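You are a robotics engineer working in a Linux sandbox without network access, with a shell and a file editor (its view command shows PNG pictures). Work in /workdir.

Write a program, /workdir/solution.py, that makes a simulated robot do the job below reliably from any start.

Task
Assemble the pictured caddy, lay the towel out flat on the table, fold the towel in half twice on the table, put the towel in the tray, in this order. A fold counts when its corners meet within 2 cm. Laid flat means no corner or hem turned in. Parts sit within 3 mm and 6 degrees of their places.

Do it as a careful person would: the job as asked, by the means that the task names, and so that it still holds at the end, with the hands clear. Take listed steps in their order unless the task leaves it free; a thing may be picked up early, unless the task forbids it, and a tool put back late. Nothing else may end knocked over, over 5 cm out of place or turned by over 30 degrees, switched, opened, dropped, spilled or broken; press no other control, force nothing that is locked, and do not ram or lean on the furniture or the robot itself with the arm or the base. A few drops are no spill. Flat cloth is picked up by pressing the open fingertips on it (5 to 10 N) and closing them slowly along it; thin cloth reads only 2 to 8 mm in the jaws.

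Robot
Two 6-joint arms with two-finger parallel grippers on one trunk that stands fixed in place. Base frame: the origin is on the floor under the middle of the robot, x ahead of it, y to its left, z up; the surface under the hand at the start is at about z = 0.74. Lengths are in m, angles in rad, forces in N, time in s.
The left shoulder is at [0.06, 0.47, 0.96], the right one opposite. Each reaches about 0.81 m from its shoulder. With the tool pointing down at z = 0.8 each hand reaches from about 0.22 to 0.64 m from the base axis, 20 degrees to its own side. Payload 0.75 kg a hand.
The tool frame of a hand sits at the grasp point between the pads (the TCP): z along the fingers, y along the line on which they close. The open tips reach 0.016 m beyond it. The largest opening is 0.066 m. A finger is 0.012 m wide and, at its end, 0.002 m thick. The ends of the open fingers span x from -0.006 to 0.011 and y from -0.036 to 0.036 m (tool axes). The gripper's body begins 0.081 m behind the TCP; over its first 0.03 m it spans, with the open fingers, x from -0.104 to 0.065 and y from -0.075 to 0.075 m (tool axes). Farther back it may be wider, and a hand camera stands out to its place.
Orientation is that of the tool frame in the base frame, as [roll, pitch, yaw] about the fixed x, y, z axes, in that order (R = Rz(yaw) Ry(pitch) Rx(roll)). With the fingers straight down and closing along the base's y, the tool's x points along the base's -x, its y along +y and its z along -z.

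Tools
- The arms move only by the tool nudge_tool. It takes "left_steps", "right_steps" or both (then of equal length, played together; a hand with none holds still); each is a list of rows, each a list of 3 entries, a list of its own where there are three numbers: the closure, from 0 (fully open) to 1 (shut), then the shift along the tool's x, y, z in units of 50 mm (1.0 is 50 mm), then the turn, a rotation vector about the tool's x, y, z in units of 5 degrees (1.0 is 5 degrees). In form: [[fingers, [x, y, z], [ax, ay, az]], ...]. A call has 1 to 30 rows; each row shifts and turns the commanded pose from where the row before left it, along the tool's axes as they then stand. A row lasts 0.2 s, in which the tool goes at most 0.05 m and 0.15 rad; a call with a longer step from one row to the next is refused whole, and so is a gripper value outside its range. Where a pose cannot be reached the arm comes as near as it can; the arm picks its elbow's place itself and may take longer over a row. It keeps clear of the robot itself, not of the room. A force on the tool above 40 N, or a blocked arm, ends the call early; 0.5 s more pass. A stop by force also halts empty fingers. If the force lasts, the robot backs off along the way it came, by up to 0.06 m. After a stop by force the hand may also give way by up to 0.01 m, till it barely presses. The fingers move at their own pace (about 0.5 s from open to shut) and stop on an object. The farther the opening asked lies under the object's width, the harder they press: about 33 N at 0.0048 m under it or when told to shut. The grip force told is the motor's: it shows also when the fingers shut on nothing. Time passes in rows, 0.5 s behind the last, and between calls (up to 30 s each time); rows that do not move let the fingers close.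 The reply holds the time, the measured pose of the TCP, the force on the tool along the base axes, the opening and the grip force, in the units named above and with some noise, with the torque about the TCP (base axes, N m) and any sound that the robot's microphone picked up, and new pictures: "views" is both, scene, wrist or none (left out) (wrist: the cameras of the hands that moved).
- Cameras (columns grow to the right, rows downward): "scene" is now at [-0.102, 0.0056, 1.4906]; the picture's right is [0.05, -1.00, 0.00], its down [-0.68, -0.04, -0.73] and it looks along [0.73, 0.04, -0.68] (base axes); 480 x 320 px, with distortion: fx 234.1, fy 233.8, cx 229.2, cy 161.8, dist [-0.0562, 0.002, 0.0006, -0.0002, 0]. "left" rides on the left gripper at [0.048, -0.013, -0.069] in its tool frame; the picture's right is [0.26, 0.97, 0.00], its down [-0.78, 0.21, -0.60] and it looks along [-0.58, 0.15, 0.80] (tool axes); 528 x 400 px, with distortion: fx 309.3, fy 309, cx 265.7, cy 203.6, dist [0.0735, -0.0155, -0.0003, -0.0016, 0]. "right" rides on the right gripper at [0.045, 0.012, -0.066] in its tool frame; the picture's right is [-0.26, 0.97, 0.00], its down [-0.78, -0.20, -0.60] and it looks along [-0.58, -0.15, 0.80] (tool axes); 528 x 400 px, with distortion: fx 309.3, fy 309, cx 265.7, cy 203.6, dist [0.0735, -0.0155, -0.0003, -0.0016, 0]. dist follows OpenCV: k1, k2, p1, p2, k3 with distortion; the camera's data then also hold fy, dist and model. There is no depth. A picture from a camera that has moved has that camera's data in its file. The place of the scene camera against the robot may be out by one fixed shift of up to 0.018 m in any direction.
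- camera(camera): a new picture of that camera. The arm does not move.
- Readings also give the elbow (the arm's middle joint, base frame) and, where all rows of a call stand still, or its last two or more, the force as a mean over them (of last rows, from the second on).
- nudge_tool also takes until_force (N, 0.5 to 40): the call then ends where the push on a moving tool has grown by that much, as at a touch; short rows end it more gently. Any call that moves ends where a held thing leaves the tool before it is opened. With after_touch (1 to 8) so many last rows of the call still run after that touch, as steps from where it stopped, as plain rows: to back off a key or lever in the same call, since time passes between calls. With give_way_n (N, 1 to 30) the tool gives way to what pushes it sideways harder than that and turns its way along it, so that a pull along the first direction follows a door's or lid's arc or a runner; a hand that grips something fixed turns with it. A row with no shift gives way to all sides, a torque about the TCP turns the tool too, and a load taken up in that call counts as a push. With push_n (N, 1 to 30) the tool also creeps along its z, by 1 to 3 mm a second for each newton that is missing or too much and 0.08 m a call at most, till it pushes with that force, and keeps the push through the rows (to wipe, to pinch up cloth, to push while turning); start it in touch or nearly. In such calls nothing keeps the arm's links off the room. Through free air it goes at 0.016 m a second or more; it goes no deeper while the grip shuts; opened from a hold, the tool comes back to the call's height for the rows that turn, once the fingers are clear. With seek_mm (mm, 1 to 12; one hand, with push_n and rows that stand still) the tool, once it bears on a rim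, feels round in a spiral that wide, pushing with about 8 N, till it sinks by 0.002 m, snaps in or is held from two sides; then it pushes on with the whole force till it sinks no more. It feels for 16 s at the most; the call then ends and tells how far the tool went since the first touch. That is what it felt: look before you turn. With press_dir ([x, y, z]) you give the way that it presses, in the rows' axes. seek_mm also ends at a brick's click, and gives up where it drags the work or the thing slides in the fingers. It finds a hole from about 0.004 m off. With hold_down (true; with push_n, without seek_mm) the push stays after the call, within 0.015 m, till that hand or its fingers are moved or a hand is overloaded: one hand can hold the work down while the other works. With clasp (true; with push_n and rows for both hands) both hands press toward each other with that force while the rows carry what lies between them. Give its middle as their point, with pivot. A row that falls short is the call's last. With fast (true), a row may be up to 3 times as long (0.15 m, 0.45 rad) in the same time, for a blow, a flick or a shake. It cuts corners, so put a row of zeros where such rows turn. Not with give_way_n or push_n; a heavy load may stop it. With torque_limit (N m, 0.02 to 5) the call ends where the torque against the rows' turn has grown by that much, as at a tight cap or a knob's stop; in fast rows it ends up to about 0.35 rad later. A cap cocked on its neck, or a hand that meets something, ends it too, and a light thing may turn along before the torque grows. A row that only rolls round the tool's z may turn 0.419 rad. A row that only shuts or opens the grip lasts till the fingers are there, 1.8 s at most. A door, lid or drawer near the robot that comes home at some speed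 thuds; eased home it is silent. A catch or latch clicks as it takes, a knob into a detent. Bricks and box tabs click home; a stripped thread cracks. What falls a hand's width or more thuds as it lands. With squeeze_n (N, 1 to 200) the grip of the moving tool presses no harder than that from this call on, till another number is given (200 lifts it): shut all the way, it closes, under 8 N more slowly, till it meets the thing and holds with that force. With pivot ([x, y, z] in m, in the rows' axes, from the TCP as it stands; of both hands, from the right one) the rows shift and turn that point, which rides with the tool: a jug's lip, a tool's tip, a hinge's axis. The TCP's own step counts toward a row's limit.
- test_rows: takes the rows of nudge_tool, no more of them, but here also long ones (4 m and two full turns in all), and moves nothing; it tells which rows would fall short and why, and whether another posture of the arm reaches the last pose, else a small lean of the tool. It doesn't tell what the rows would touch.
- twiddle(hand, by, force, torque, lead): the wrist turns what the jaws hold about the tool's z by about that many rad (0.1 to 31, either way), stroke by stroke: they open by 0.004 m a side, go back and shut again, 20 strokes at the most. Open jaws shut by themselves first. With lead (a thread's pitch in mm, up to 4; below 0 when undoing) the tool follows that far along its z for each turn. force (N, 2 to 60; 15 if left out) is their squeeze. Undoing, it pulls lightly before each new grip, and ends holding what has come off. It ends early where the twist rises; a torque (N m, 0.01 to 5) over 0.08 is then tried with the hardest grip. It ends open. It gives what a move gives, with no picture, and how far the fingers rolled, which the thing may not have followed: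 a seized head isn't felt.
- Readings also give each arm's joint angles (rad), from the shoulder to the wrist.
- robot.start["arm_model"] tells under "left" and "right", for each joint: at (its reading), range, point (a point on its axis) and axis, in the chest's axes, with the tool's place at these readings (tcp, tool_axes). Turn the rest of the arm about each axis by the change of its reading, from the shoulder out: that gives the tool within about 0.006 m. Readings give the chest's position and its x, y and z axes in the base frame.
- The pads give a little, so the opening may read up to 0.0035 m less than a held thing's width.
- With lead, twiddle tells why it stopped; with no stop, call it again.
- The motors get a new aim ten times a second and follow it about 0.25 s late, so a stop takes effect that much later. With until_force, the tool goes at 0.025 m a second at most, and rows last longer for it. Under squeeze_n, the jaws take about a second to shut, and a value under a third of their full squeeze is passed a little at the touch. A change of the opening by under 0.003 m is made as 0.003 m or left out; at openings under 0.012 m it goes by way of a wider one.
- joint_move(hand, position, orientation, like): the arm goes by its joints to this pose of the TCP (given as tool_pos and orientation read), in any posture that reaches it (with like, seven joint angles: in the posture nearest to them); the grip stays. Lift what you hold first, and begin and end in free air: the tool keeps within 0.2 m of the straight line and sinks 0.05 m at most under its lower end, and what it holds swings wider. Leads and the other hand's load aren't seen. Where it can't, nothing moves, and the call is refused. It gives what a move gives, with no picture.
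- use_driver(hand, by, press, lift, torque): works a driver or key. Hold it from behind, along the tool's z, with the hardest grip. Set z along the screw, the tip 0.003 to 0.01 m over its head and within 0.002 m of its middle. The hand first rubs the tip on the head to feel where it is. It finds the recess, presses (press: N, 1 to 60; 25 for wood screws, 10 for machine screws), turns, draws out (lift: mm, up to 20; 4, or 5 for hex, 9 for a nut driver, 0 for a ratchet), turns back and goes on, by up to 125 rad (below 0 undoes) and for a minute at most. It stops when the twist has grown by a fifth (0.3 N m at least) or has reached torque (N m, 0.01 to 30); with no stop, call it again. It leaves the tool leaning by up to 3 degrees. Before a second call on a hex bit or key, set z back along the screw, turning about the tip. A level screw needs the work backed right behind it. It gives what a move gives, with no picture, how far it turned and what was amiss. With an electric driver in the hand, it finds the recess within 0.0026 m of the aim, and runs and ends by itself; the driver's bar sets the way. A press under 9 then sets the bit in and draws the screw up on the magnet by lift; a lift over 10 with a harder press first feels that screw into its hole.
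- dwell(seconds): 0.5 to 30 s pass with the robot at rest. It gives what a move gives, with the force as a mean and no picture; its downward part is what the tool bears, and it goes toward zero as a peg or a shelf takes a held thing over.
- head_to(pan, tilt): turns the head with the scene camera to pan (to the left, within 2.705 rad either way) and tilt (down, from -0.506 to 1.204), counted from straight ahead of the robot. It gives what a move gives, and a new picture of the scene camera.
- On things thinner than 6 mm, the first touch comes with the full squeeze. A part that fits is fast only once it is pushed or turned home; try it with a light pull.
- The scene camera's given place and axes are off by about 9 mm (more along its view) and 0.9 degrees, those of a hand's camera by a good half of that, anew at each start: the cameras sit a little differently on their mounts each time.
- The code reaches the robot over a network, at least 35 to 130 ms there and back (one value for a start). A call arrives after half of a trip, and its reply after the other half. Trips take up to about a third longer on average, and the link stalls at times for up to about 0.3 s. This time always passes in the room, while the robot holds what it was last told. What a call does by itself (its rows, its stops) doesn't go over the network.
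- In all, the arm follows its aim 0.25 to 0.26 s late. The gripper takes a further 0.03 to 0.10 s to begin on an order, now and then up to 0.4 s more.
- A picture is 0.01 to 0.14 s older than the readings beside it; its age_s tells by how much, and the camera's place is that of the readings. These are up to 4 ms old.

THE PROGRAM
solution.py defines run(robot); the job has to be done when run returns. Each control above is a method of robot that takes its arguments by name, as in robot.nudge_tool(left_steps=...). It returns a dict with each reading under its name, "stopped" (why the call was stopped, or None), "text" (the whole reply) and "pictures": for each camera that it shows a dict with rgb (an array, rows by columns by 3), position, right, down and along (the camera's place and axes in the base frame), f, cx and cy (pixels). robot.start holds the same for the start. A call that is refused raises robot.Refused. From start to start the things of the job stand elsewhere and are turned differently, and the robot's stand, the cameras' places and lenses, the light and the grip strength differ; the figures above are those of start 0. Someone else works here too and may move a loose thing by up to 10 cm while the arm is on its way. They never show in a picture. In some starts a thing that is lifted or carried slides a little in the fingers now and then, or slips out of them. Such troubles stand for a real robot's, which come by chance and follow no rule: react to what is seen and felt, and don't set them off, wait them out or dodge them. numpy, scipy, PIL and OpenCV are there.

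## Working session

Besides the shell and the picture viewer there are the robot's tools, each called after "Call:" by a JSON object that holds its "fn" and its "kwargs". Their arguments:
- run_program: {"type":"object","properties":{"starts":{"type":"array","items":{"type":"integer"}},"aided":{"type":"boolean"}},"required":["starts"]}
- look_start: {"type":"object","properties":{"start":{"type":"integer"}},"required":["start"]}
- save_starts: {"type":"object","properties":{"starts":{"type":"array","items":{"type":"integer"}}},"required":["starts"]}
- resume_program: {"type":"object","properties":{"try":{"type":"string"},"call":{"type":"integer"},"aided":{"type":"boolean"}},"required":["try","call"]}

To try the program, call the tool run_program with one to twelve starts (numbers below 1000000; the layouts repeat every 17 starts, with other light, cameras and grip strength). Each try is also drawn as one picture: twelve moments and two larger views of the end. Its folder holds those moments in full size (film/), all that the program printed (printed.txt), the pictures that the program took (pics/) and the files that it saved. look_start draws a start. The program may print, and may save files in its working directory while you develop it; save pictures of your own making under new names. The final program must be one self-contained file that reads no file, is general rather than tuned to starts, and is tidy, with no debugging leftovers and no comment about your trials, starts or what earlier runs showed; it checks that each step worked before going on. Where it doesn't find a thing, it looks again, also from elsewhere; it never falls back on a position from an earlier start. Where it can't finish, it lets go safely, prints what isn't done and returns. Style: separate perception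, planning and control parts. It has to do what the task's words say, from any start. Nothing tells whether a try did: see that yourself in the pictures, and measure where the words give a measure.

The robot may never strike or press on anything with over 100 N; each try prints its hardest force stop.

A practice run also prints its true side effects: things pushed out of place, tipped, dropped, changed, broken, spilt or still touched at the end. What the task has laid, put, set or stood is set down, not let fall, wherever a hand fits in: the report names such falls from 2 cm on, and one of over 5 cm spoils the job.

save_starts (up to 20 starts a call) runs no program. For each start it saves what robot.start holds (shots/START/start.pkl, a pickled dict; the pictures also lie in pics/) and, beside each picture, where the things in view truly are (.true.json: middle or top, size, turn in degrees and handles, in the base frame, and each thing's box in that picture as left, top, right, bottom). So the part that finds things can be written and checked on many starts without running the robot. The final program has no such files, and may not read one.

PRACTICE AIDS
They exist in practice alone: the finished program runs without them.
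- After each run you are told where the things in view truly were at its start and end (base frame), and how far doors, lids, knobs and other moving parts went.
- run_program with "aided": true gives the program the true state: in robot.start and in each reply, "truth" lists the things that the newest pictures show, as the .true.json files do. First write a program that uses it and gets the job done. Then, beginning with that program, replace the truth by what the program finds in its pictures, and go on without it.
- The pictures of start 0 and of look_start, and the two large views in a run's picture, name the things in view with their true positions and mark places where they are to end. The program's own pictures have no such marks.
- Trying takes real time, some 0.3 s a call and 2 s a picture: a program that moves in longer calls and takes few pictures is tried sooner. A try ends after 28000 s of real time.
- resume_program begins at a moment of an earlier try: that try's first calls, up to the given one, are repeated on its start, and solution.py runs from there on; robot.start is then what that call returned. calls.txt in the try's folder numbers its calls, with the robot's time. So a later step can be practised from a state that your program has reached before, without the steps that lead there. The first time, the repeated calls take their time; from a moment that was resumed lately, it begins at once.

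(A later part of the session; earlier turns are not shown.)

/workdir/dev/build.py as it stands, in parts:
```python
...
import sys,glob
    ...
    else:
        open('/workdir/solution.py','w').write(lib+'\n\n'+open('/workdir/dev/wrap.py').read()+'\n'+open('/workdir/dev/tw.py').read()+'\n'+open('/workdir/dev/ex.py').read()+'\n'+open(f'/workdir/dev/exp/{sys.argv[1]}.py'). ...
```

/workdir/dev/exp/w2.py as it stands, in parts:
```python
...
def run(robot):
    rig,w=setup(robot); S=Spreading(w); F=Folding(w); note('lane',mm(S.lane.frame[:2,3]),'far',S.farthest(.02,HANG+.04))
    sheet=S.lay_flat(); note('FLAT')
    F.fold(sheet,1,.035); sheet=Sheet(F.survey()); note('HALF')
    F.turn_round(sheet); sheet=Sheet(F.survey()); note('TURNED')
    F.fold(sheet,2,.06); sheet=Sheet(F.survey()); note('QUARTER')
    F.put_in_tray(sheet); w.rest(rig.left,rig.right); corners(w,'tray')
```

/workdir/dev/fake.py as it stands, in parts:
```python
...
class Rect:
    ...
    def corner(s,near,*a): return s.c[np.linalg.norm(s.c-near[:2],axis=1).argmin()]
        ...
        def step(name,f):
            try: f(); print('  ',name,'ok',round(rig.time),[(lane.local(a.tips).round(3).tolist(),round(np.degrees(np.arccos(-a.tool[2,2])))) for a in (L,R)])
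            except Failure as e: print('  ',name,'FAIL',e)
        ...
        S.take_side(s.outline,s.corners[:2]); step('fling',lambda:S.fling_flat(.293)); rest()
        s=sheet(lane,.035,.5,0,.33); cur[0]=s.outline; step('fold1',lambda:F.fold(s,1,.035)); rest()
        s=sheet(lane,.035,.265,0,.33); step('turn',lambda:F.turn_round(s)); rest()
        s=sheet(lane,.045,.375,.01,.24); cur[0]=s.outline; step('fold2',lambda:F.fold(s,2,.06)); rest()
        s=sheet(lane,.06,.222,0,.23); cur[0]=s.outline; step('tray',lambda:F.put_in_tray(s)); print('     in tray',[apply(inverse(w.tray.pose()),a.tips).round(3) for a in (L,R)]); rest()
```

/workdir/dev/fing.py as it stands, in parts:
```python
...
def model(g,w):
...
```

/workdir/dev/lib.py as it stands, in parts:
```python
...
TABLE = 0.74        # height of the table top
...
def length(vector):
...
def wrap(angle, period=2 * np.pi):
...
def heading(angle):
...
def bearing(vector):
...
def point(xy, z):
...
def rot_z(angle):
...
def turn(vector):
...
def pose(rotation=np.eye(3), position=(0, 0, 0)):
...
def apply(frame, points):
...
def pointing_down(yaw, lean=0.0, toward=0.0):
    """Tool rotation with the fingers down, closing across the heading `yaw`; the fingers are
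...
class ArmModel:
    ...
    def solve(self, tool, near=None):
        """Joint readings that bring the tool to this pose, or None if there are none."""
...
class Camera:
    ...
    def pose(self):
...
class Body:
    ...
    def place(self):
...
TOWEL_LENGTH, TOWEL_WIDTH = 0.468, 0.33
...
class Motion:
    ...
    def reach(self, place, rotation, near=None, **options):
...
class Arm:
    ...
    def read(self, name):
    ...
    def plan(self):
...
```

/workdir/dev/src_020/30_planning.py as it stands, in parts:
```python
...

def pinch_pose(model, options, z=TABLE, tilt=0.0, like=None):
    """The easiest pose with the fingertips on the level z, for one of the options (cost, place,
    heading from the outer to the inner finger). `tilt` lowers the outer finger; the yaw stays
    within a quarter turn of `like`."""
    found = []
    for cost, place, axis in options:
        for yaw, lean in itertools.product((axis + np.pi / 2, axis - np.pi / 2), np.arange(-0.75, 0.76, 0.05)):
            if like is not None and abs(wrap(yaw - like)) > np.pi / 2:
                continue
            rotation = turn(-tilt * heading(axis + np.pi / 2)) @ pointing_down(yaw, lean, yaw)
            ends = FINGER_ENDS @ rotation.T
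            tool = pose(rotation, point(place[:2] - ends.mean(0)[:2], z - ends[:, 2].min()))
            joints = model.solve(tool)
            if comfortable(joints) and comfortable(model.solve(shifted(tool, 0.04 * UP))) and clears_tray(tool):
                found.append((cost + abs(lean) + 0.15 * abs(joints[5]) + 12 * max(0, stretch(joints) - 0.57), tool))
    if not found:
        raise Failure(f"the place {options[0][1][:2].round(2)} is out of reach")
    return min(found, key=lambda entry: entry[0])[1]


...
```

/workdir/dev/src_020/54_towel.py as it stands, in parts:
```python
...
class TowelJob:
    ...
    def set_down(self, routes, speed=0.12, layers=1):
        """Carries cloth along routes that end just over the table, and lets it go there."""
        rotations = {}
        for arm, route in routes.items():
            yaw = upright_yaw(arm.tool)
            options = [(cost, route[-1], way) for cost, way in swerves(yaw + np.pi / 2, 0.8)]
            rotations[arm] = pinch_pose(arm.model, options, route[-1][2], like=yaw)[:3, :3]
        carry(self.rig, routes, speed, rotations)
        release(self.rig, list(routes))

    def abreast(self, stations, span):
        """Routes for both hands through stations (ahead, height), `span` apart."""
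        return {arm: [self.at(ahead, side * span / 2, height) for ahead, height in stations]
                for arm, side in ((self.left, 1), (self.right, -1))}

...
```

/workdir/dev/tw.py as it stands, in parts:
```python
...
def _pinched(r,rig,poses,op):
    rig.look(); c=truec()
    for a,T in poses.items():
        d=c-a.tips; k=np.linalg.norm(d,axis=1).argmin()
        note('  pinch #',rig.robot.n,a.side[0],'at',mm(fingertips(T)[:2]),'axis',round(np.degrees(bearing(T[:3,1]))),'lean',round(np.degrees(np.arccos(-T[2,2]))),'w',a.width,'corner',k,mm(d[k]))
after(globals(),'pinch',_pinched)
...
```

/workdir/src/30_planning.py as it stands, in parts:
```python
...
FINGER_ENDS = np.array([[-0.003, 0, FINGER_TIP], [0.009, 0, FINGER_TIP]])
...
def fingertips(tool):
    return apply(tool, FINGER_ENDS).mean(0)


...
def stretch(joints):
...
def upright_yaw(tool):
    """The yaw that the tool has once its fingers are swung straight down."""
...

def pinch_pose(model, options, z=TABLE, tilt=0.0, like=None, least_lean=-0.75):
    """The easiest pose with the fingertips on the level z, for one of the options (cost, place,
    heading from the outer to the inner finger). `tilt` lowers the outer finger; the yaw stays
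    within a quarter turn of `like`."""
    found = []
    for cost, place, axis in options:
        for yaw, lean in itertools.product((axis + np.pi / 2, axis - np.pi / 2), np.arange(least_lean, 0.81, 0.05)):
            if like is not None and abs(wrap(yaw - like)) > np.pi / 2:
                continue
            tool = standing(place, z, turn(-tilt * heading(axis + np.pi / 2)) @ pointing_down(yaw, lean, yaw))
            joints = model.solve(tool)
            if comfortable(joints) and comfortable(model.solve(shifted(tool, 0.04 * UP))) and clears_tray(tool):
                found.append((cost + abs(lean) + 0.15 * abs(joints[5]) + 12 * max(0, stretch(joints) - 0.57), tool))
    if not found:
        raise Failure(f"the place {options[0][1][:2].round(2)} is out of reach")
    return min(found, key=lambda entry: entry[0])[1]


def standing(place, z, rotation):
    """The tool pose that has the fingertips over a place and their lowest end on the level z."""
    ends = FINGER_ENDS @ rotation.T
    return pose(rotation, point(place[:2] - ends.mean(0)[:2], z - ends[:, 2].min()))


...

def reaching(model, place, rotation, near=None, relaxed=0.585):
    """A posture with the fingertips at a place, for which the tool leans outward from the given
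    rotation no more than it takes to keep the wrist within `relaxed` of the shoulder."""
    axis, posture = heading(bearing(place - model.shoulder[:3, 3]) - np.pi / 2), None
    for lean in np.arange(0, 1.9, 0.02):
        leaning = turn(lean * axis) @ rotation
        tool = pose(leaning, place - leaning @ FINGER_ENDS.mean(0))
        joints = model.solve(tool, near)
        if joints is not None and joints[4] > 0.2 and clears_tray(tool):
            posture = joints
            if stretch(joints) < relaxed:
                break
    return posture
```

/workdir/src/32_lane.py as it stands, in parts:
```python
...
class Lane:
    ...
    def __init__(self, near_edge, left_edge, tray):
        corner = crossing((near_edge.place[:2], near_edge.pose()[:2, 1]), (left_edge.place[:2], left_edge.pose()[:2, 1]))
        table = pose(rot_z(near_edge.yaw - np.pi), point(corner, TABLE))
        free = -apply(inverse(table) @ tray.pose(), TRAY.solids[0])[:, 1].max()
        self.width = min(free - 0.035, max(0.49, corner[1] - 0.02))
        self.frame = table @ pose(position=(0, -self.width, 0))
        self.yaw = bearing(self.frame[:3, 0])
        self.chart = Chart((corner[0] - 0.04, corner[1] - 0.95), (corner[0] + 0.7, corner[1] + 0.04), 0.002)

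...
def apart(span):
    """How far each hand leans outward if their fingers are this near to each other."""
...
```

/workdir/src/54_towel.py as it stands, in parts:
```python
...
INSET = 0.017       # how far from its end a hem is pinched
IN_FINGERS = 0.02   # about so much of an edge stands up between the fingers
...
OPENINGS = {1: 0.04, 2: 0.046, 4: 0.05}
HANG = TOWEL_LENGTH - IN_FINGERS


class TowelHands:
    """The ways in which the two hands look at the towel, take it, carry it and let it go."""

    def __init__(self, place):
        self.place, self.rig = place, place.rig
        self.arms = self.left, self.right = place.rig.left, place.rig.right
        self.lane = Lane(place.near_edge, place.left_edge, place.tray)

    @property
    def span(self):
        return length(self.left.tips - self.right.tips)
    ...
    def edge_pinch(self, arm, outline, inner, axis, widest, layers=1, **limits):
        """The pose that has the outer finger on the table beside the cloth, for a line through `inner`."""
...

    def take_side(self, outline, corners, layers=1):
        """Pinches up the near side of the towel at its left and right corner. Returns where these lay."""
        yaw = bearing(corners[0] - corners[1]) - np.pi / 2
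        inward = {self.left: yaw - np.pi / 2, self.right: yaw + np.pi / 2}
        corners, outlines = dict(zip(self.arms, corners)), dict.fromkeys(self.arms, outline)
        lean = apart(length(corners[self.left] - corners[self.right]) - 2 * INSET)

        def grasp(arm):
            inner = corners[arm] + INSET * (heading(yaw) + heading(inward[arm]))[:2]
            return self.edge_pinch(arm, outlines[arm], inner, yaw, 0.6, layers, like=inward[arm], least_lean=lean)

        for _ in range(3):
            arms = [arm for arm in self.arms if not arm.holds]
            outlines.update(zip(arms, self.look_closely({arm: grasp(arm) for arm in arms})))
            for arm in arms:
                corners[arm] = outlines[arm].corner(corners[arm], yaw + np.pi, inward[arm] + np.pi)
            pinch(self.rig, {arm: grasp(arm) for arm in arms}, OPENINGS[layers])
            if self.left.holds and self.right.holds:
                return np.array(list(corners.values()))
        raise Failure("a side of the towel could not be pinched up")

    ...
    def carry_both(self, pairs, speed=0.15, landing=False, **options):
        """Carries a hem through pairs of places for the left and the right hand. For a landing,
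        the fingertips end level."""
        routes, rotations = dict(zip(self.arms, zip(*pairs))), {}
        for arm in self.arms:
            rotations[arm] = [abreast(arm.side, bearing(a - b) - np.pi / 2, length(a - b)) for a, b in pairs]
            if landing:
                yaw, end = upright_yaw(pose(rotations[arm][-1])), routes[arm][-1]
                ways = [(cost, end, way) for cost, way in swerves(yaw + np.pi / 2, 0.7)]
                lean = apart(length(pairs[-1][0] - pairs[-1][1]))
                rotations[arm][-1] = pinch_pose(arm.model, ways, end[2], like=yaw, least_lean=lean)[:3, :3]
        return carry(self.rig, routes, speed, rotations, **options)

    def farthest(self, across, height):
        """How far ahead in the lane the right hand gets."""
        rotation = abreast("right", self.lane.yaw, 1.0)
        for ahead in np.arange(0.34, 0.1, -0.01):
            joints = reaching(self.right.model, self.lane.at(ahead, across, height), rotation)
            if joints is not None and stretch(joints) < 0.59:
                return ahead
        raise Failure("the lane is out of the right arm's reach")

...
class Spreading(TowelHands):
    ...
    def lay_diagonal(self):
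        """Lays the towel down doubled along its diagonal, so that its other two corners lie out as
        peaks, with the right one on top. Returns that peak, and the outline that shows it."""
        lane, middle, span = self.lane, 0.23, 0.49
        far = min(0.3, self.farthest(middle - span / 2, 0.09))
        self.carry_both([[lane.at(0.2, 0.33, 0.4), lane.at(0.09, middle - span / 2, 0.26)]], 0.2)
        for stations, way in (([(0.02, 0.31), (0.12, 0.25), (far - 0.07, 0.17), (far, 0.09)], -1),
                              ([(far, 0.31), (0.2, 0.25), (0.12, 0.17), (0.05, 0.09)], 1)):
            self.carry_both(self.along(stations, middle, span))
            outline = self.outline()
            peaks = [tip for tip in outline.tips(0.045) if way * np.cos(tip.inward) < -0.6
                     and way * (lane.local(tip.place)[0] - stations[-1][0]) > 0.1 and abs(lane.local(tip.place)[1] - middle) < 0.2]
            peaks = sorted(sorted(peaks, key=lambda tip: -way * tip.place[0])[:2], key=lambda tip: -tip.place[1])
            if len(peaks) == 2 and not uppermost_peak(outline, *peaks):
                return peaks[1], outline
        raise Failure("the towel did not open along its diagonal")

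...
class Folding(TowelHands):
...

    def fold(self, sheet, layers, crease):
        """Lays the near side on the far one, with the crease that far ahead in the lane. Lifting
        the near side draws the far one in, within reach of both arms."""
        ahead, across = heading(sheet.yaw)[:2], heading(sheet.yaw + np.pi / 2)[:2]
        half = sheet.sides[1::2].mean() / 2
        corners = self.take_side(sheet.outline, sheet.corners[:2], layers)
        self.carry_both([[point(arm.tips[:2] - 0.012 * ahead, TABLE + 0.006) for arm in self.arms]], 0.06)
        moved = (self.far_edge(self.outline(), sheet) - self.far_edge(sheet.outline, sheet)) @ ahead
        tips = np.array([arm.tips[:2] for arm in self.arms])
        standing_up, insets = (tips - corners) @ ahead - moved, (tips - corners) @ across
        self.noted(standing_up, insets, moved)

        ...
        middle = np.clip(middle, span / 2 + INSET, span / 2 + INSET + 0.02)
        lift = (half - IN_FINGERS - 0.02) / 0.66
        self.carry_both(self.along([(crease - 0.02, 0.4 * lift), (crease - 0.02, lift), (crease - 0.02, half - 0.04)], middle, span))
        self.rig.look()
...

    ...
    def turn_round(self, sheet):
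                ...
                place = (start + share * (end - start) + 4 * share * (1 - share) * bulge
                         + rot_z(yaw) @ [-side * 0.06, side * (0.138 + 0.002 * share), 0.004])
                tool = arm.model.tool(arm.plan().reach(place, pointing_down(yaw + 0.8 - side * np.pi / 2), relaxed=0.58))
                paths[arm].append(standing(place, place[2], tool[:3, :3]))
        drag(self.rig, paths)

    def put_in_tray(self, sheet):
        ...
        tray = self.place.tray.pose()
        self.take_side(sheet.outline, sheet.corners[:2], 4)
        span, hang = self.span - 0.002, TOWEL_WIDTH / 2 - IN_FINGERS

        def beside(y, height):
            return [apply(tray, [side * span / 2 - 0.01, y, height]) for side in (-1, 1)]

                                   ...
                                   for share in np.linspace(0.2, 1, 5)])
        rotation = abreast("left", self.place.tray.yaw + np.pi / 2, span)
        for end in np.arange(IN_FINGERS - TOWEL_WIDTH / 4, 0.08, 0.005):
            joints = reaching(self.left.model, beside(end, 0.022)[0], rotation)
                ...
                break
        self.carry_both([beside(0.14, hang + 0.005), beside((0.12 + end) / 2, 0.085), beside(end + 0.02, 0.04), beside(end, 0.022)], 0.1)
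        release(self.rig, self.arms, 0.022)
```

```bash
cd /workdir; python - <<'EOF'
import re
def sub(f,a,b,n=1):
    s=open(f).read(); assert s.count(a)>=1,(f,a); open(f,'w').write(s.replace(a,b) if n==0 else s.replace(a,b,n))
P='src/30_planning.py'
sub(P,'''    return apply(tool, FINGER_ENDS).mean(0)
''','''    """The place between the fingertips, at the height of their lowest end."""
    ends = apply(tool, FINGER_ENDS)
    return point(ends.mean(0), ends[:, 2].min())
''')
sub(P,'''def standing(place, z, rotation):
    """The tool pose that has the fingertips over a place and their lowest end on the level z."""
    ends = FINGER_ENDS @ rotation.T
    return pose(rotation, point(place[:2] - ends.mean(0)[:2], z - ends[:, 2].min()))
''','''def standing(place, rotation):
    """The tool pose that has the fingertips at a place."""
    return pose(rotation, place - fingertips(pose(rotation)))
''')
sub(P,'standing(place, z, turn(','standing(point(place, z), turn(')
sub(P,'''        leaning = turn(lean * axis) @ rotation
        tool = pose(leaning, place - leaning @ FINGER_ENDS.mean(0))
''','''        tool = standing(place, turn(lean * axis) @ rotation)
''')
sub(P,'''def pinch_pose(model, options, z=TABLE, tilt=0.0, like=None, least_lean=-0.75):''','''def pinch_pose(model, options, z=TABLE, tilt=0.0, like=None):''')
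sub(P,'np.arange(least_lean, 0.81, 0.05)','np.arange(-0.75, 0.91, 0.05)')
L='src/32_lane.py'
s=open(L).read(); s=s[:s.index('def abreast')].rstrip('\n')+'\n'; s=s.replace('free - 0.035','free - 0.03'); open(L,'w').write(s)
T='src/54_towel.py'
sub(T,'''    def take_side(self, outline, corners, layers=1):
        """Pinches up the near side of the towel at its left and right corner. Returns where these lay."""
        yaw = bearing(corners[0] - corners[1]) - np.pi / 2
        inward = {self.left: yaw - np.pi / 2, self.right: yaw + np.pi / 2}
        corners, outlines = dict(zip(self.arms, corners)), dict.fromkeys(self.arms, outline)
        lean = apart(length(corners[self.left] - corners[self.right]) - 2 * INSET)

        def grasp(arm):
            inner = corners[arm] + INSET * (heading(yaw) + heading(inward[arm]))[:2]
            return self.edge_pinch(arm, outlines[arm], inner, yaw, 0.6, layers, like=inward[arm], least_lean=lean)
''','''    def take_side(self, outline, corners, layers=1, facing=OUTWARD):
        """Pinches up the near side of the towel at its left and right corner. Returns where these lay."""
        yaw = bearing(corners[0] - corners[1]) - np.pi / 2
        inward = {self.left: yaw - np.pi / 2, self.right: yaw + np.pi / 2}
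        corners, outlines = dict(zip(self.arms, corners)), dict.fromkeys(self.arms, outline)
        self.facing = dict(zip(self.arms, facing))

        def grasp(arm):
            inner = corners[arm] + INSET * (heading(yaw) + heading(inward[arm]))[:2]
            return self.edge_pinch(arm, outlines[arm], inner, yaw, 0.6, layers, like=yaw + self.facing[arm])
''')
sub(T,'''HANG = TOWEL_LENGTH - IN_FINGERS
''','''HANG = TOWEL_LENGTH - IN_FINGERS

# The yaws of the left and the right hand on a hem, by the way that their cameras face. A hand is
# slimmer on its camera's side: it can lean farther that way, and come nearer to the other hand.
OUTWARD, RIGHTWARD, LEFTWARD = (-np.pi / 2, np.pi / 2), (np.pi / 2, np.pi / 2), (-np.pi / 2, -np.pi / 2)
''')
sub(T,'''place.left_edge, place.tray)

''','''place.left_edge, place.tray)
        self.facing = dict(zip(self.arms, OUTWARD))

''')
sub(T,'''[abreast(arm.side, bearing(a - b) - np.pi / 2, length(a - b)) for a, b in pairs]''','''[pointing_down(bearing(a - b) - np.pi / 2 + self.facing[arm]) for a, b in pairs]''')
sub(T,'''                lean = apart(length(pairs[-1][0] - pairs[-1][1]))
''','')
sub(T,', like=yaw, least_lean=lean)',', like=yaw)')
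sub(T,'''abreast("right", self.lane.yaw, 1.0)''','''pointing_down(self.lane.yaw + 1.0)''')
sub(T,'''    def fold(self, sheet, layers, crease):
        """Lays the near side on the far one, with the crease that far ahead in the lane. Lifting
        the near side draws the far one in, within reach of both arms."""''','''    def fold(self, sheet, layers):
        """Lays the near side on the far one. Lifting the near side draws the far one in, within
        reach of both arms."""''')
sub(T,'sheet.corners[:2], layers)','sheet.corners[:2], layers, OUTWARD if layers == 1 else RIGHTWARD)')
sub(T,'''        lift = (half''','''        crease = min(0.035 * layers, self.farthest(middle - span / 2, 0.007) - half - 0.01)
        lift = (half''')
sub(T,'standing(place, place[2], tool[:3, :3])','tool')
sub(T,'''                tool = arm.model.tool(arm.plan().reach(place, pointing_down(yaw + 0.8 - side * np.pi / 2), relaxed=0.58))
                paths[arm].append(tool)''','''                joints = arm.plan().reach(place, pointing_down(yaw + 0.8 - side * np.pi / 2), relaxed=0.58)
                paths[arm].append(arm.model.tool(joints))''')
sub(T,'sheet.corners[:2], 4)','sheet.corners[:2], 4, LEFTWARD)')
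sub(T,'''abreast("left", self.place.tray.yaw + np.pi / 2, span)''','''pointing_down(self.place.tray.yaw)''')
sub(T,'''        lane, middle, span = self.lane, 0.23, 0.49
''','''        lane, middle, span = self.lane, 0.23, 0.49
        self.facing = dict(zip(self.arms, OUTWARD))
''')
sub('dev/fake.py','F.fold(s,1,.035)','F.fold(s,1)'); sub('dev/fake.py','F.fold(s,2,.06)','F.fold(s,2)'); sub('dev/fake.py','np.arccos(-a.tool[2,2])','np.arccos(min(1,-a.tool[2,2]))')
sub('dev/exp/w2.py','F.fold(sheet,1,.035)','F.fold(sheet,1)'); sub('dev/exp/w2.py','F.fold(sheet,2,.06)','F.fold(sheet,2)')
sub('dev/tw.py','np.arccos(-T[2,2])','np.arccos(min(1,-T[2,2]))')
EOF
grep -n "standing(" src/*.py dev/ex.py; cd dev; python build.py w2; time python fake.py
```

```text
src/30_planning.py:90:            tool = standing(point(place, z), turn(-tilt * heading(axis + np.pi / 2)) @ pointing_down(yaw, lean, yaw))
src/30_planning.py:99:def standing(place, rotation):
src/30_planning.py:123:        tool = standing(place, turn(lean * axis) @ rotation)
== 0 lane [ 0.241 -0.006] 0.49 tray [ 0.469 -0.197] -6
   side ok 10 [([0.075, 0.313], 1), ([0.074, 0.017], 1)]
   hem ok 22 [([0.3, 0.302], 0), ([0.3, 0.028], 31)]
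   fling ok 49 [([0.055, 0.312], 0), ([0.055, 0.019], 0)]
   fold1 ok 77 [([0.265, 0.312], 0), ([0.265, 0.018], 34)]
   turn ok 98 [([0.35, 0.185], 7), ([0.07, 0.065], 2)]
   fold2 ok 125 [([0.229, 0.222], 0), ([0.23, 0.028], 26)]
   tray ok 151 [([0.121, -0.187], 44), ([0.314, -0.207], 0)]
     in tray [array([-0.107, -0.007,  0.082]), array([ 0.087, -0.007,  0.082])]
== 1 lane [0.294 0.035] 0.502 tray [ 0.541 -0.144] 13
   side ok 10 [([0.075, 0.313], 1), ([0.074, 0.017], 12)]
   hem FAIL the right arm cannot reach [0.59 0.06 0.78]
   fling ok 42 [([0.055, 0.312], 0), ([0.055, 0.018], 9)]
   fold1 ok 70 [([0.247, 0.312], 0), ([0.248, 0.018], 46)]
   turn ok 91 [([0.35, 0.185], 16), ([0.07, 0.065], 19)]
   fold2 ok 119 [([0.229, 0.222], 0), ([0.23, 0.028], 46)]
   tray ok 144 [([0.139, -0.185], 42), ([0.328, -0.141], 24)]
     in tray [array([-0.107,  0.018,  0.082]), array([0.087, 0.018, 0.082])]
== 2 lane [ 0.243 -0.005] 0.49 tray [ 0.423 -0.187] 1
   side ok 10 [([0.075, 0.313], 1), ([0.074, 0.017], 1)]
   hem ok 22 [([0.3, 0.303], 0), ([0.3, 0.028], 33)]
   fling ok 51 [([0.055, 0.312], 0), ([0.055, 0.019], 0)]
   fold1 ok 79 [([0.265, 0.312], 0), ([0.265, 0.018], 37)]
   turn ok 101 [([0.35, 0.185], 7), ([0.07, 0.065], 5)]
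   fold2 ok 129 [([0.229, 0.222], 0), ([0.23, 0.028], 29)]
   tray ok 155 [([0.072, -0.206], 44), ([0.266, -0.205], 0)]
     in tray [array([-0.107, -0.022,  0.082]), array([ 0.087, -0.022,  0.082])]
== 3 lane [0.247 0.1  ] 0.488 tray [ 0.471 -0.082] -16
   side ok 10 [([0.074, 0.313], 1), ([0.075, 0.017], 23)]
   hem FAIL the right arm cannot reach [0.53 0.13 0.78]
   fling ok 42 [([0.055, 0.312], 0), ([0.055, 0.019], 20)]
   fold1 ok 69 [([0.228, 0.312], 0), ([0.228, 0.018], 46)]
   turn FAIL the right arm cannot reach [0.46 0.13 0.74]
   fold2 ok 95 [([0.214, 0.222], 0), ([0.214, 0.028], 46)]
   tray ok 122 [([0.103, -0.214], 19), ([0.289, -0.268], 0)]
     in tray [array([-0.107, -0.062,  0.082]), array([ 0.087, -0.062,  0.082])]
== 4 lane [0.244 0.083] 0.498 tray [ 0.429 -0.083] 7
   side ok 10 [([0.075, 0.313], 1), ([0.075, 0.017], 17)]
   hem FAIL the right arm cannot reach [0.54 0.11 0.78]
   fling ok 42 [([0.055, 0.312], 0), ([0.055, 0.018], 17)]
   fold1 ok 70 [([0.248, 0.312], 0), ([0.247, 0.018], 46)]
   turn ok 92 [([0.35, 0.185], 0), ([0.07, 0.065], 26)]
   fold2 ok 119 [([0.23, 0.222], 0), ([0.229, 0.028], 46)]
   tray ok 146 [([0.087, -0.241], 30), ([0.279, -0.217], 0)]
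     in tray [array([-0.107, -0.062,  0.082]), array([ 0.087, -0.062,  0.082])]
== 5 lane [ 0.295 -0.05 ] 0.49 tray [ 0.544 -0.252] -10
   side ok 10 [([0.074, 0.313], 1), ([0.074, 0.017], 1)]
   hem ok 22 [([0.3, 0.302], 0), ([0.3, 0.028], 34)]
   fling ok 50 [([0.055, 0.312], 0), ([0.055, 0.018], 0)]
   fold1 ok 78 [([0.266, 0.312], 0), ([0.265, 0.018], 46)]
   turn ok 100 [([0.35, 0.185], 25), ([0.07, 0.065], 0)]
   fold2 ok 127 [([0.229, 0.222], 0), ([0.23, 0.028], 32)]
   tray FAIL the left arm cannot reach [ 0.45 -0.16  0.76]
     in tray [array([-0.108,  0.17 ,  0.195]), array([0.088, 0.17 , 0.195])]
== 8 lane [0.251 0.034] 0.507 tray [ 0.481 -0.138] 10
   side ok 10 [([0.075, 0.313], 1), ([0.075, 0.017], 6)]
   hem ok 22 [([0.3, 0.302], 0), ([0.3, 0.028], 41)]
   fling ok 50 [([0.055, 0.311], 0), ([0.055, 0.018], 3)]
   fold1 ok 78 [([0.265, 0.312], 0), ([0.265, 0.018], 43)]
   turn ok 100 [([0.35, 0.185], 6), ([0.07, 0.065], 14)]
   fold2 ok 127 [([0.229, 0.222], 0), ([0.229, 0.028], 40)]
   tray ok 153 [([0.129, -0.213], 42), ([0.319, -0.179], 8)]
     in tray [array([-0.107, -0.022,  0.082]), array([ 0.087, -0.022,  0.082])]
== 16 lane [ 0.295 -0.056] 0.49 tray [ 0.497 -0.269] -7
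   side ok 10 [([0.075, 0.313], 1), ([0.074, 0.017], 1)]
   hem ok 22 [([0.3, 0.302], 1), ([0.3, 0.028], 33)]
   fling ok 50 [([0.055, 0.312], 0), ([0.055, 0.018], 0)]
   fold1 ok 78 [([0.264, 0.312], 0), ([0.265, 0.018], 38)]
   turn ok 100 [([0.35, 0.185], 28), ([0.07, 0.065], 0)]
   fold2 ok 127 [([0.229, 0.222], 0), ([0.23, 0.028], 32)]
   tray FAIL the left arm cannot reach [ 0.4  -0.18  0.76]
     in tray [array([-0.108,  0.17 ,  0.195]), array([0.088, 0.17 , 0.195])]
real	0m21.024s
user	0m19.550s
sys	0m1.601s
```

```bash
cd /workdir; cat > dev/sub.py <<'EOF'
def sub(f,a,b,n=1):
    f='/workdir/'+f; s=open(f).read(); assert s.count(a)>=1,(f,a); open(f,'w').write(s.replace(a,b) if n==0 else s.replace(a,b,n))
def cut(f,a,b,new):
    "replaces from the start of a up to (not including) b; b=None: to the end"
    f='/workdir/'+f; s=open(f).read(); i=s.index(a); j=len(s) if b is None else s.index(b,i+1); open(f,'w').write(s[:i]+new+s[j:])
EOF
cd dev; python - <<'EOF'
from sub import *
cut('src/30_planning.py','def reaching',None,'''def reaching(model, place, rotation, near=None, relaxed=0.585):
    """A posture with the fingertips at a place, for which the tool leans outward from the given
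    rotation no more than it takes to keep the wrist within `relaxed` of the shoulder. Near the
    table the hand also turns its slim side down."""
    outward, posture = bearing(place - model.shoulder[:3, 3]), None
    spare = np.clip(wrap(outward - upright_yaw(pose(rotation))), -0.6, 0.6)
    for lean in np.arange(0, 1.9, 0.02):
        tools = (standing(place, turn(lean * heading(outward - np.pi / 2)) @ rot_z(share * spare) @ rotation)
                 for share in np.linspace(0, 1, 7))
        tool = next(filter(clears_tray, tools), None)
        joints = None if tool is None else model.solve(tool, near)
        if joints is not None and joints[4] > 0.2:
            posture = joints
            if stretch(joints) < relaxed:
                break
    return posture
''')
T='src/54_towel.py'
sub(T,'pointing_down(self.lane.yaw + 1.0)','pointing_down(self.lane.yaw + np.pi / 2)')
sub(T,'''[-side * 0.06, side''','''[-side * 0.04, side''')
sub(T,'pointing_down(yaw + 0.8 - side * np.pi / 2), relaxed','pointing_down(-side * np.pi / 4), relaxed')
sub(T,'side * span / 2 - 0.01, y','side * span / 2 - 0.02, y')
sub(T,'''        self.carry_both([beside(0.14, hang + 0.005), beside((0.12 + end) / 2, 0.085), beside(end + 0.02, 0.04), beside(end, 0.022)], 0.1)''',
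'''        self.carry_both([beside(0.15, hang + 0.005), beside((0.13 + end) / 2, 0.085), beside(end + 0.01, 0.045), beside(end, 0.022)], 0.1)''')
sub(T,'TOWEL_WIDTH / 4, 0.08, 0.005)','TOWEL_WIDTH / 4, 0.1, 0.005)')
EOF
python build.py w2; time python fake.py | grep -E "==|FAIL|jump|tray|fold1|hem"
```

```text
== 0 lane [ 0.241 -0.006] 0.49 tray [ 0.469 -0.197] -6
   hem ok 22 [([0.3, 0.302], 0), ([0.3, 0.028], 31)]
   fold1 ok 77 [([0.265, 0.312], 0), ([0.265, 0.018], 34)]
   tray ok 149 [([0.11, -0.195], 45), ([0.303, -0.216], 0)]
     in tray [array([-0.117, -0.017,  0.082]), array([ 0.077, -0.017,  0.082])]
== 1 lane [0.294 0.035] 0.502 tray [ 0.541 -0.144] 13
   hem ok 22 [([0.3, 0.302], 0), ([0.3, 0.027], 53)]
   fold1 ok 77 [([0.257, 0.312], 0), ([0.258, 0.018], 46)]
   tray ok 149 [([0.13, -0.192], 42), ([0.319, -0.148], 22)]
     in tray [array([-0.117,  0.013,  0.082]), array([0.077, 0.013, 0.082])]
== 2 lane [ 0.243 -0.005] 0.49 tray [ 0.423 -0.187] 1
   hem ok 22 [([0.3, 0.303], 0), ([0.3, 0.028], 33)]
   fold1 ok 79 [([0.265, 0.312], 0), ([0.265, 0.018], 37)]
   tray ok 152 [([0.062, -0.206], 42), ([0.256, -0.205], 0)]
     in tray [array([-0.117, -0.022,  0.082]), array([ 0.077, -0.022,  0.082])]
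== 3 lane [0.247 0.1  ] 0.488 tray [ 0.471 -0.082] -16
   hem ok 22 [([0.28, 0.302], 0), ([0.28, 0.027], 56)]
   fold1 ok 77 [([0.228, 0.312], 0), ([0.228, 0.018], 46)]
   tray ok 150 [([0.093, -0.211], 18), ([0.279, -0.265], 0)]
     in tray [array([-0.117, -0.062,  0.082]), array([ 0.077, -0.062,  0.082])]
== 4 lane [0.244 0.083] 0.498 tray [ 0.429 -0.083] 7
   hem ok 22 [([0.3, 0.302], 0), ([0.3, 0.027], 56)]
   fold1 ok 78 [([0.248, 0.312], 0), ([0.247, 0.018], 46)]
   tray ok 152 [([0.077, -0.242], 29), ([0.27, -0.218], 0)]
     in tray [array([-0.117, -0.062,  0.082]), array([ 0.077, -0.062,  0.082])]
== 5 lane [ 0.295 -0.05 ] 0.49 tray [ 0.544 -0.252] -10
   hem ok 22 [([0.3, 0.302], 0), ([0.3, 0.028], 34)]
   fold1 ok 78 [([0.266, 0.312], 0), ([0.265, 0.018], 46)]
   tray ok 150 [([0.144, -0.113], 47), ([0.335, -0.147], 16)]
     in tray [array([-0.117,  0.072,  0.082]), array([0.077, 0.072, 0.082])]
== 8 lane [0.251 0.034] 0.507 tray [ 0.481 -0.138] 10
   hem ok 22 [([0.3, 0.302], 0), ([0.3, 0.028], 41)]
   fold1 ok 78 [([0.265, 0.312], 0), ([0.265, 0.018], 43)]
   tray ok 151 [([0.119, -0.215], 42), ([0.31, -0.181], 5)]
     in tray [array([-0.117, -0.022,  0.082]), array([ 0.077, -0.022,  0.082])]
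== 16 lane [ 0.295 -0.056] 0.49 tray [ 0.497 -0.269] -7
   hem ok 22 [([0.3, 0.302], 1), ([0.3, 0.028], 33)]
   fold1 ok 78 [([0.264, 0.312], 0), ([0.265, 0.018], 38)]
   tray ok 150 [([0.095, -0.127], 45), ([0.287, -0.151], 2)]
     in tray [array([-0.117,  0.073,  0.082]), array([0.077, 0.073, 0.082])]
real	0m22.361s
user	0m21.834s
sys	0m0.791s
```

Call:
{"fn": "run_program", "kwargs": {"starts": [0,1,2,3,4,5,8,16], "aided": true}}

```text
start 0: the program ran to its end; ended at 492 s after 163 calls; force stops 0; side effects: none; picture: runs/025_start0/film.png
truly, at the start (base frame, m): sink caddy middle [0.32, -0.445, 0.751], turned -92.0 degrees; soap grid middle [0.445, -0.431, 0.758], turned -84.0 degrees; brush cup middle [0.457, -0.567, 0.773], turned 96.0 degrees; olive soap middle [0.575, -0.41, 0.76], turned -93.0 degrees; pot brush middle [0.642, -0.639, 0.756], turned 52.0 degrees; towel middle [0.507, 0.237, 0.761], its own corners [[0.552, 0.225, 0.741], [0.433, 0.115, 0.752], [0.53, 0.194, 0.797], [0.53, 0.418, 0.741]], 25% lying open; table top [0.645, -0.41, 0.74], turned 90.0 degrees; towel tray top [0.474, -0.194, 0.744], turned -96.0 degrees; tray middle [0.474, -0.194, 0.754], turned -96.0 degrees; yellow soap board middle [0.496, -0.469, 0.744], turned -84.0 degrees
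truly, at the end (base frame, m): sink caddy middle [0.32, -0.445, 0.751], turned -92.0 degrees; soap grid middle [0.445, -0.431, 0.758], turned -84.0 degrees; brush cup middle [0.457, -0.567, 0.773], turned 96.0 degrees; olive soap middle [0.575, -0.41, 0.76], turned -93.0 degrees; pot brush middle [0.642, -0.639, 0.756], turned 52.0 degrees; towel middle [0.438, 0.177, 0.753], its own corners [[0.43, 0.309, 0.741], [0.446, 0.421, 0.773], [0.398, 0.012, 0.741], [0.457, -0.055, 0.754]], 31% lying open; table top [0.645, -0.41, 0.74], turned 90.0 degrees; towel tray top [0.474, -0.194, 0.744], turned -96.0 degrees
EXC Failure('the towel could not be laid flat')

start 1: the program ran to its end; ended at 488 s after 177 calls; force stops 0; side effects: none; picture: runs/025_start1/film.png
truly, at the start (base frame, m): sink caddy middle [0.382, -0.482, 0.751], turned 73.0 degrees; soap grid middle [0.548, -0.432, 0.758], turned -6.0 degrees; brush cup middle [0.506, -0.5, 0.773], turned -93.0 degrees; olive soap middle [0.642, -0.377, 0.76], turned 99.0 degrees; pot brush middle [0.578, -0.516, 0.79], turned 177.0 degrees; towel middle [0.515, 0.301, 0.762], its own corners [[0.542, 0.238, 0.745], [0.424, 0.237, 0.741], [0.56, 0.283, 0.781], [0.676, 0.394, 0.741]], 25% lying open; table top [0.695, -0.36, 0.74], turned 90.0 degrees; towel tray top [0.542, -0.145, 0.744], turned -77.0 degrees; tray middle [0.542, -0.145, 0.754], turned -77.0 degrees; yellow soap board middle [0.556, -0.445, 0.744], turned -93.0 degrees
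truly, at the end (base frame, m): sink caddy middle [0.382, -0.482, 0.751], turned 73.0 degrees; soap grid middle [0.548, -0.432, 0.758], turned -6.0 degrees; brush cup middle [0.506, -0.5, 0.773], turned -93.0 degrees; olive soap middle [0.642, -0.377, 0.76], turned 99.0 degrees; pot brush middle [0.578, -0.516, 0.79], turned 177.0 degrees; towel middle [0.501, 0.244, 0.757], its own corners [[0.604, 0.266, 0.749], [0.614, 0.3, 0.784], [0.466, 0.331, 0.741], [0.441, 0.263, 0.741]], 24% lying open; table top [0.695, -0.36, 0.74], turned 90.0 degrees; towel tray top [0.542, -0.145, 0.744], turned -77.0 degrees
EXC Failure('the towel could not be laid flat')

start 2: the program ran to its end; ended at 569 s after 203 calls; force stops 0; side effects: none; picture: runs/025_start2/film.png
truly, at the start (base frame, m): sink caddy middle [0.326, -0.555, 0.751], turned 109.0 degrees; soap grid middle [0.405, -0.396, 0.754], turned 16.0 degrees; brush cup middle [0.578, -0.541, 0.773], turned -121.0 degrees; olive soap middle [0.581, -0.392, 0.76], turned -74.0 degrees; pot brush middle [0.642, -0.472, 0.776], turned -90.0 degrees; towel middle [0.513, 0.254, 0.763], its own corners [[0.561, 0.186, 0.749], [0.472, 0.136, 0.742], [0.566, 0.244, 0.769], [0.57, 0.442, 0.741]], 24% lying open; table top [0.645, -0.41, 0.74], turned 90.0 degrees; towel tray top [0.425, -0.187, 0.744], turned -89.0 degrees; tray middle [0.425, -0.187, 0.754], turned -89.0 degrees; yellow soap board middle [0.505, -0.465, 0.744], turned -90.0 degrees
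truly, at the end (base frame, m): sink caddy middle [0.326, -0.555, 0.751], turned 109.0 degrees; soap grid middle [0.405, -0.396, 0.754], turned 16.0 degrees; brush cup middle [0.578, -0.541, 0.773], turned -121.0 degrees; olive soap middle [0.581, -0.392, 0.76], turned -74.0 degrees; pot brush middle [0.642, -0.472, 0.776], turned -90.0 degrees; towel middle [0.402, 0.201, 0.753], its own corners [[0.406, 0.319, 0.741], [0.501, 0.409, 0.752], [0.378, 0.058, 0.747], [0.445, -0.009, 0.761]], 35% lying open; table top [0.645, -0.41, 0.74], turned 90.0 degrees; towel tray top [0.425, -0.187, 0.744], turned -89.0 degrees
EXC Failure('the towel could not be laid flat')

start 3: the program ran to its end; ended at 642 s after 241 calls; force stops 0; side effects: none; picture: runs/025_start3/film.png
truly, at the start (base frame, m): sink caddy middle [0.319, -0.424, 0.751], turned -62.0 degrees; soap grid middle [0.44, -0.306, 0.758], turned 89.0 degrees; brush cup middle [0.454, -0.474, 0.77], turned -71.0 degrees; olive soap middle [0.566, -0.333, 0.76], turned -179.0 degrees; pot brush middle [0.552, -0.405, 0.79], turned 113.0 degrees; towel middle [0.513, 0.357, 0.765], its own corners [[0.578, 0.318, 0.742], [0.455, 0.25, 0.769], [0.497, 0.309, 0.809], [0.583, 0.545, 0.741]], 24% lying open; table top [0.645, -0.31, 0.74], turned 90.0 degrees; towel tray top [0.469, -0.088, 0.744], turned -106.0 degrees; tray middle [0.469, -0.088, 0.754], turned -106.0 degrees; yellow soap board middle [0.505, -0.365, 0.744], turned -90.0 degrees
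truly, at the end (base frame, m): sink caddy middle [0.319, -0.424, 0.751], turned -62.0 degrees; soap grid middle [0.44, -0.306, 0.758], turned 89.0 degrees; brush cup middle [0.454, -0.474, 0.77], turned -71.0 degrees; olive soap middle [0.566, -0.333, 0.76], turned -179.0 degrees; pot brush middle [0.552, -0.405, 0.79], turned 113.0 degrees; towel middle [0.405, 0.282, 0.753], its own corners [[0.438, 0.055, 0.741], [0.362, 0.183, 0.752], [0.398, 0.542, 0.774], [0.441, 0.366, 0.741]], 26% lying open; table top [0.645, -0.31, 0.74], turned 90.0 degrees; towel tray top [0.467, -0.091, 0.744], turned -105.0 degrees
EXC Failure('the towel could not be laid flat')

start 4: the program ran to its end; ended at 586 s after 206 calls; force stops 0; side effects: none; picture: runs/025_start4/film.png
truly, at the start (base frame, m): sink caddy middle [0.333, -0.363, 0.751], turned 102.0 degrees; soap grid middle [0.458, -0.322, 0.758], turned -90.0 degrees; brush cup middle [0.45, -0.456, 0.773], turned -23.0 degrees; olive soap middle [0.586, -0.308, 0.76], turned -123.0 degrees; pot brush middle [0.528, -0.546, 0.756], turned -11.0 degrees; towel middle [0.501, 0.383, 0.759], its own corners [[0.552, 0.311, 0.741], [0.409, 0.309, 0.741], [0.432, 0.451, 0.741], [0.635, 0.516, 0.741]], 30% lying open; table top [0.645, -0.31, 0.74], turned 90.0 degrees; towel tray top [0.431, -0.082, 0.744], turned -83.0 degrees; tray middle [0.431, -0.082, 0.754], turned -83.0 degrees
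truly, at the end (base frame, m): sink caddy middle [0.333, -0.363, 0.751], turned 102.0 degrees; olive soap middle [0.586, -0.308, 0.76], turned -123.0 degrees; towel middle [0.483, 0.235, 0.743], its own corners [[0.28, 0.096, 0.741], [0.28, 0.411, 0.748], [0.596, 0.367, 0.741], [0.682, 0.094, 0.771]], 84% lying open; table top [0.645, -0.31, 0.74], turned 90.0 degrees; towel tray top [0.431, -0.086, 0.744], turned -82.0 degrees; tray middle [0.431, -0.086, 0.754], turned -82.0 degrees
EXC Failure('the towel could not be laid flat')

start 5: the program ran to its end; ended at 480 s after 176 calls; force stops 0; side effects: none; picture: runs/025_start5/film.png
truly, at the start (base frame, m): sink caddy middle [0.362, -0.569, 0.751], turned -94.0 degrees; soap grid middle [0.485, -0.484, 0.758], turned 105.0 degrees; brush cup middle [0.55, -0.6, 0.773], turned 82.0 degrees; olive soap middle [0.629, -0.461, 0.76], turned -120.0 degrees; pot brush middle [0.632, -0.548, 0.79], turned 50.0 degrees; towel middle [0.499, 0.232, 0.764], its own corners [[0.541, 0.146, 0.744], [0.433, 0.125, 0.773], [0.521, 0.174, 0.797], [0.569, 0.411, 0.741]], 23% lying open; table top [0.695, -0.46, 0.74], turned 90.0 degrees; towel tray top [0.54, -0.256, 0.744], turned -100.0 degrees
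truly, at the end (base frame, m): sink caddy middle [0.362, -0.569, 0.751], turned -94.0 degrees; soap grid middle [0.485, -0.484, 0.758], turned 105.0 degrees; brush cup middle [0.55, -0.6, 0.773], turned 82.0 degrees; olive soap middle [0.629, -0.461, 0.76], turned -120.0 degrees; pot brush middle [0.632, -0.548, 0.79], turned 50.0 degrees; towel middle [0.451, 0.148, 0.748], its own corners [[0.511, -0.128, 0.759], [0.406, 0.046, 0.741], [0.534, 0.394, 0.757], [0.372, 0.242, 0.754]], 34% lying open; table top [0.695, -0.46, 0.74], turned 90.0 degrees; towel tray top [0.54, -0.256, 0.744], turned -100.0 degrees
EXC Failure('the towel could not be laid flat')

start 8: the program ran to its end; ended at 503 s after 189 calls; force stops 2, the hardest at 40 N; side effects: towel tray was pushed out of place; picture: runs/025_start8/film.png
truly, at the start (base frame, m): sink caddy middle [0.325, -0.493, 0.751], turned -61.0 degrees; soap grid middle [0.505, -0.4, 0.758], turned -91.0 degrees; brush cup middle [0.461, -0.481, 0.773], turned -91.0 degrees; olive soap middle [0.598, -0.413, 0.76], turned -176.0 degrees; pot brush middle [0.555, -0.483, 0.79], turned -91.0 degrees; towel middle [0.501, 0.326, 0.759], its own corners [[0.527, 0.235, 0.741], [0.399, 0.288, 0.774], [0.463, 0.361, 0.747], [0.683, 0.432, 0.741]], 28% lying open; table top [0.645, -0.36, 0.74], turned 90.0 degrees; towel tray top [0.476, -0.14, 0.744], turned -80.0 degrees; tray middle [0.476, -0.14, 0.754], turned -80.0 degrees; yellow soap board middle [0.509, -0.424, 0.744], turned -91.0 degrees
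truly, at the end (base frame, m): sink caddy middle [0.325, -0.493, 0.751], turned -61.0 degrees; soap grid middle [0.505, -0.4, 0.758], turned -91.0 degrees; brush cup middle [0.461, -0.481, 0.773], turned -91.0 degrees; olive soap middle [0.598, -0.413, 0.76], turned -176.0 degrees; pot brush middle [0.555, -0.483, 0.79], turned -91.0 degrees; towel middle [0.397, 0.215, 0.752], its own corners [[0.5, 0.452, 0.767], [0.373, 0.328, 0.741], [0.429, -0.033, 0.741], [0.42, 0.088, 0.741]], 34% lying open; table top [0.645, -0.36, 0.74], turned 90.0 degrees; towel tray top [0.619, 0.046, 0.744], turned -5.0 degrees
EXC Failure('the towel could not be laid flat')

start 16: the program ran to its end; ended at 282 s after 121 calls; force stops 0; side effects: none; picture: runs/025_start16/film.png
truly, at the start (base frame, m): sink caddy middle [0.383, -0.537, 0.751], turned -97.0 degrees; soap grid middle [0.535, -0.481, 0.758], turned 36.0 degrees; brush cup middle [0.552, -0.614, 0.773], turned 35.0 degrees; olive soap middle [0.654, -0.515, 0.759], turned -35.0 degrees; pot brush middle [0.64, -0.608, 0.79], turned -25.0 degrees; towel middle [0.478, 0.214, 0.762], its own corners [[0.519, 0.147, 0.741], [0.429, 0.088, 0.747], [0.497, 0.245, 0.784], [0.517, 0.39, 0.741]], 24% lying open; table top [0.695, -0.46, 0.74], turned 90.0 degrees; towel tray top [0.498, -0.268, 0.744], turned -97.0 degrees; tray middle [0.498, -0.268, 0.754], turned -97.0 degrees; yellow soap board middle [0.56, -0.532, 0.744], turned -84.0 degrees
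truly, at the end (base frame, m): sink caddy middle [0.383, -0.537, 0.751], turned -97.0 degrees; soap grid middle [0.535, -0.481, 0.758], turned 36.0 degrees; brush cup middle [0.552, -0.614, 0.773], turned 35.0 degrees; olive soap middle [0.654, -0.515, 0.759], turned -35.0 degrees; pot brush middle [0.64, -0.608, 0.79], turned -25.0 degrees; towel middle [0.349, -0.055, 0.758], its own corners [[0.432, -0.1, 0.741], [0.31, -0.057, 0.741], [0.369, -0.048, 0.741], [0.372, -0.015, 0.741]], 21% lying open; table top [0.695, -0.46, 0.74], turned 90.0 degrees; towel tray top [0.498, -0.268, 0.744], turned -97.0 degrees
EXC Failure('the left arm cannot reach [0.43 0.06 1.11]')
```

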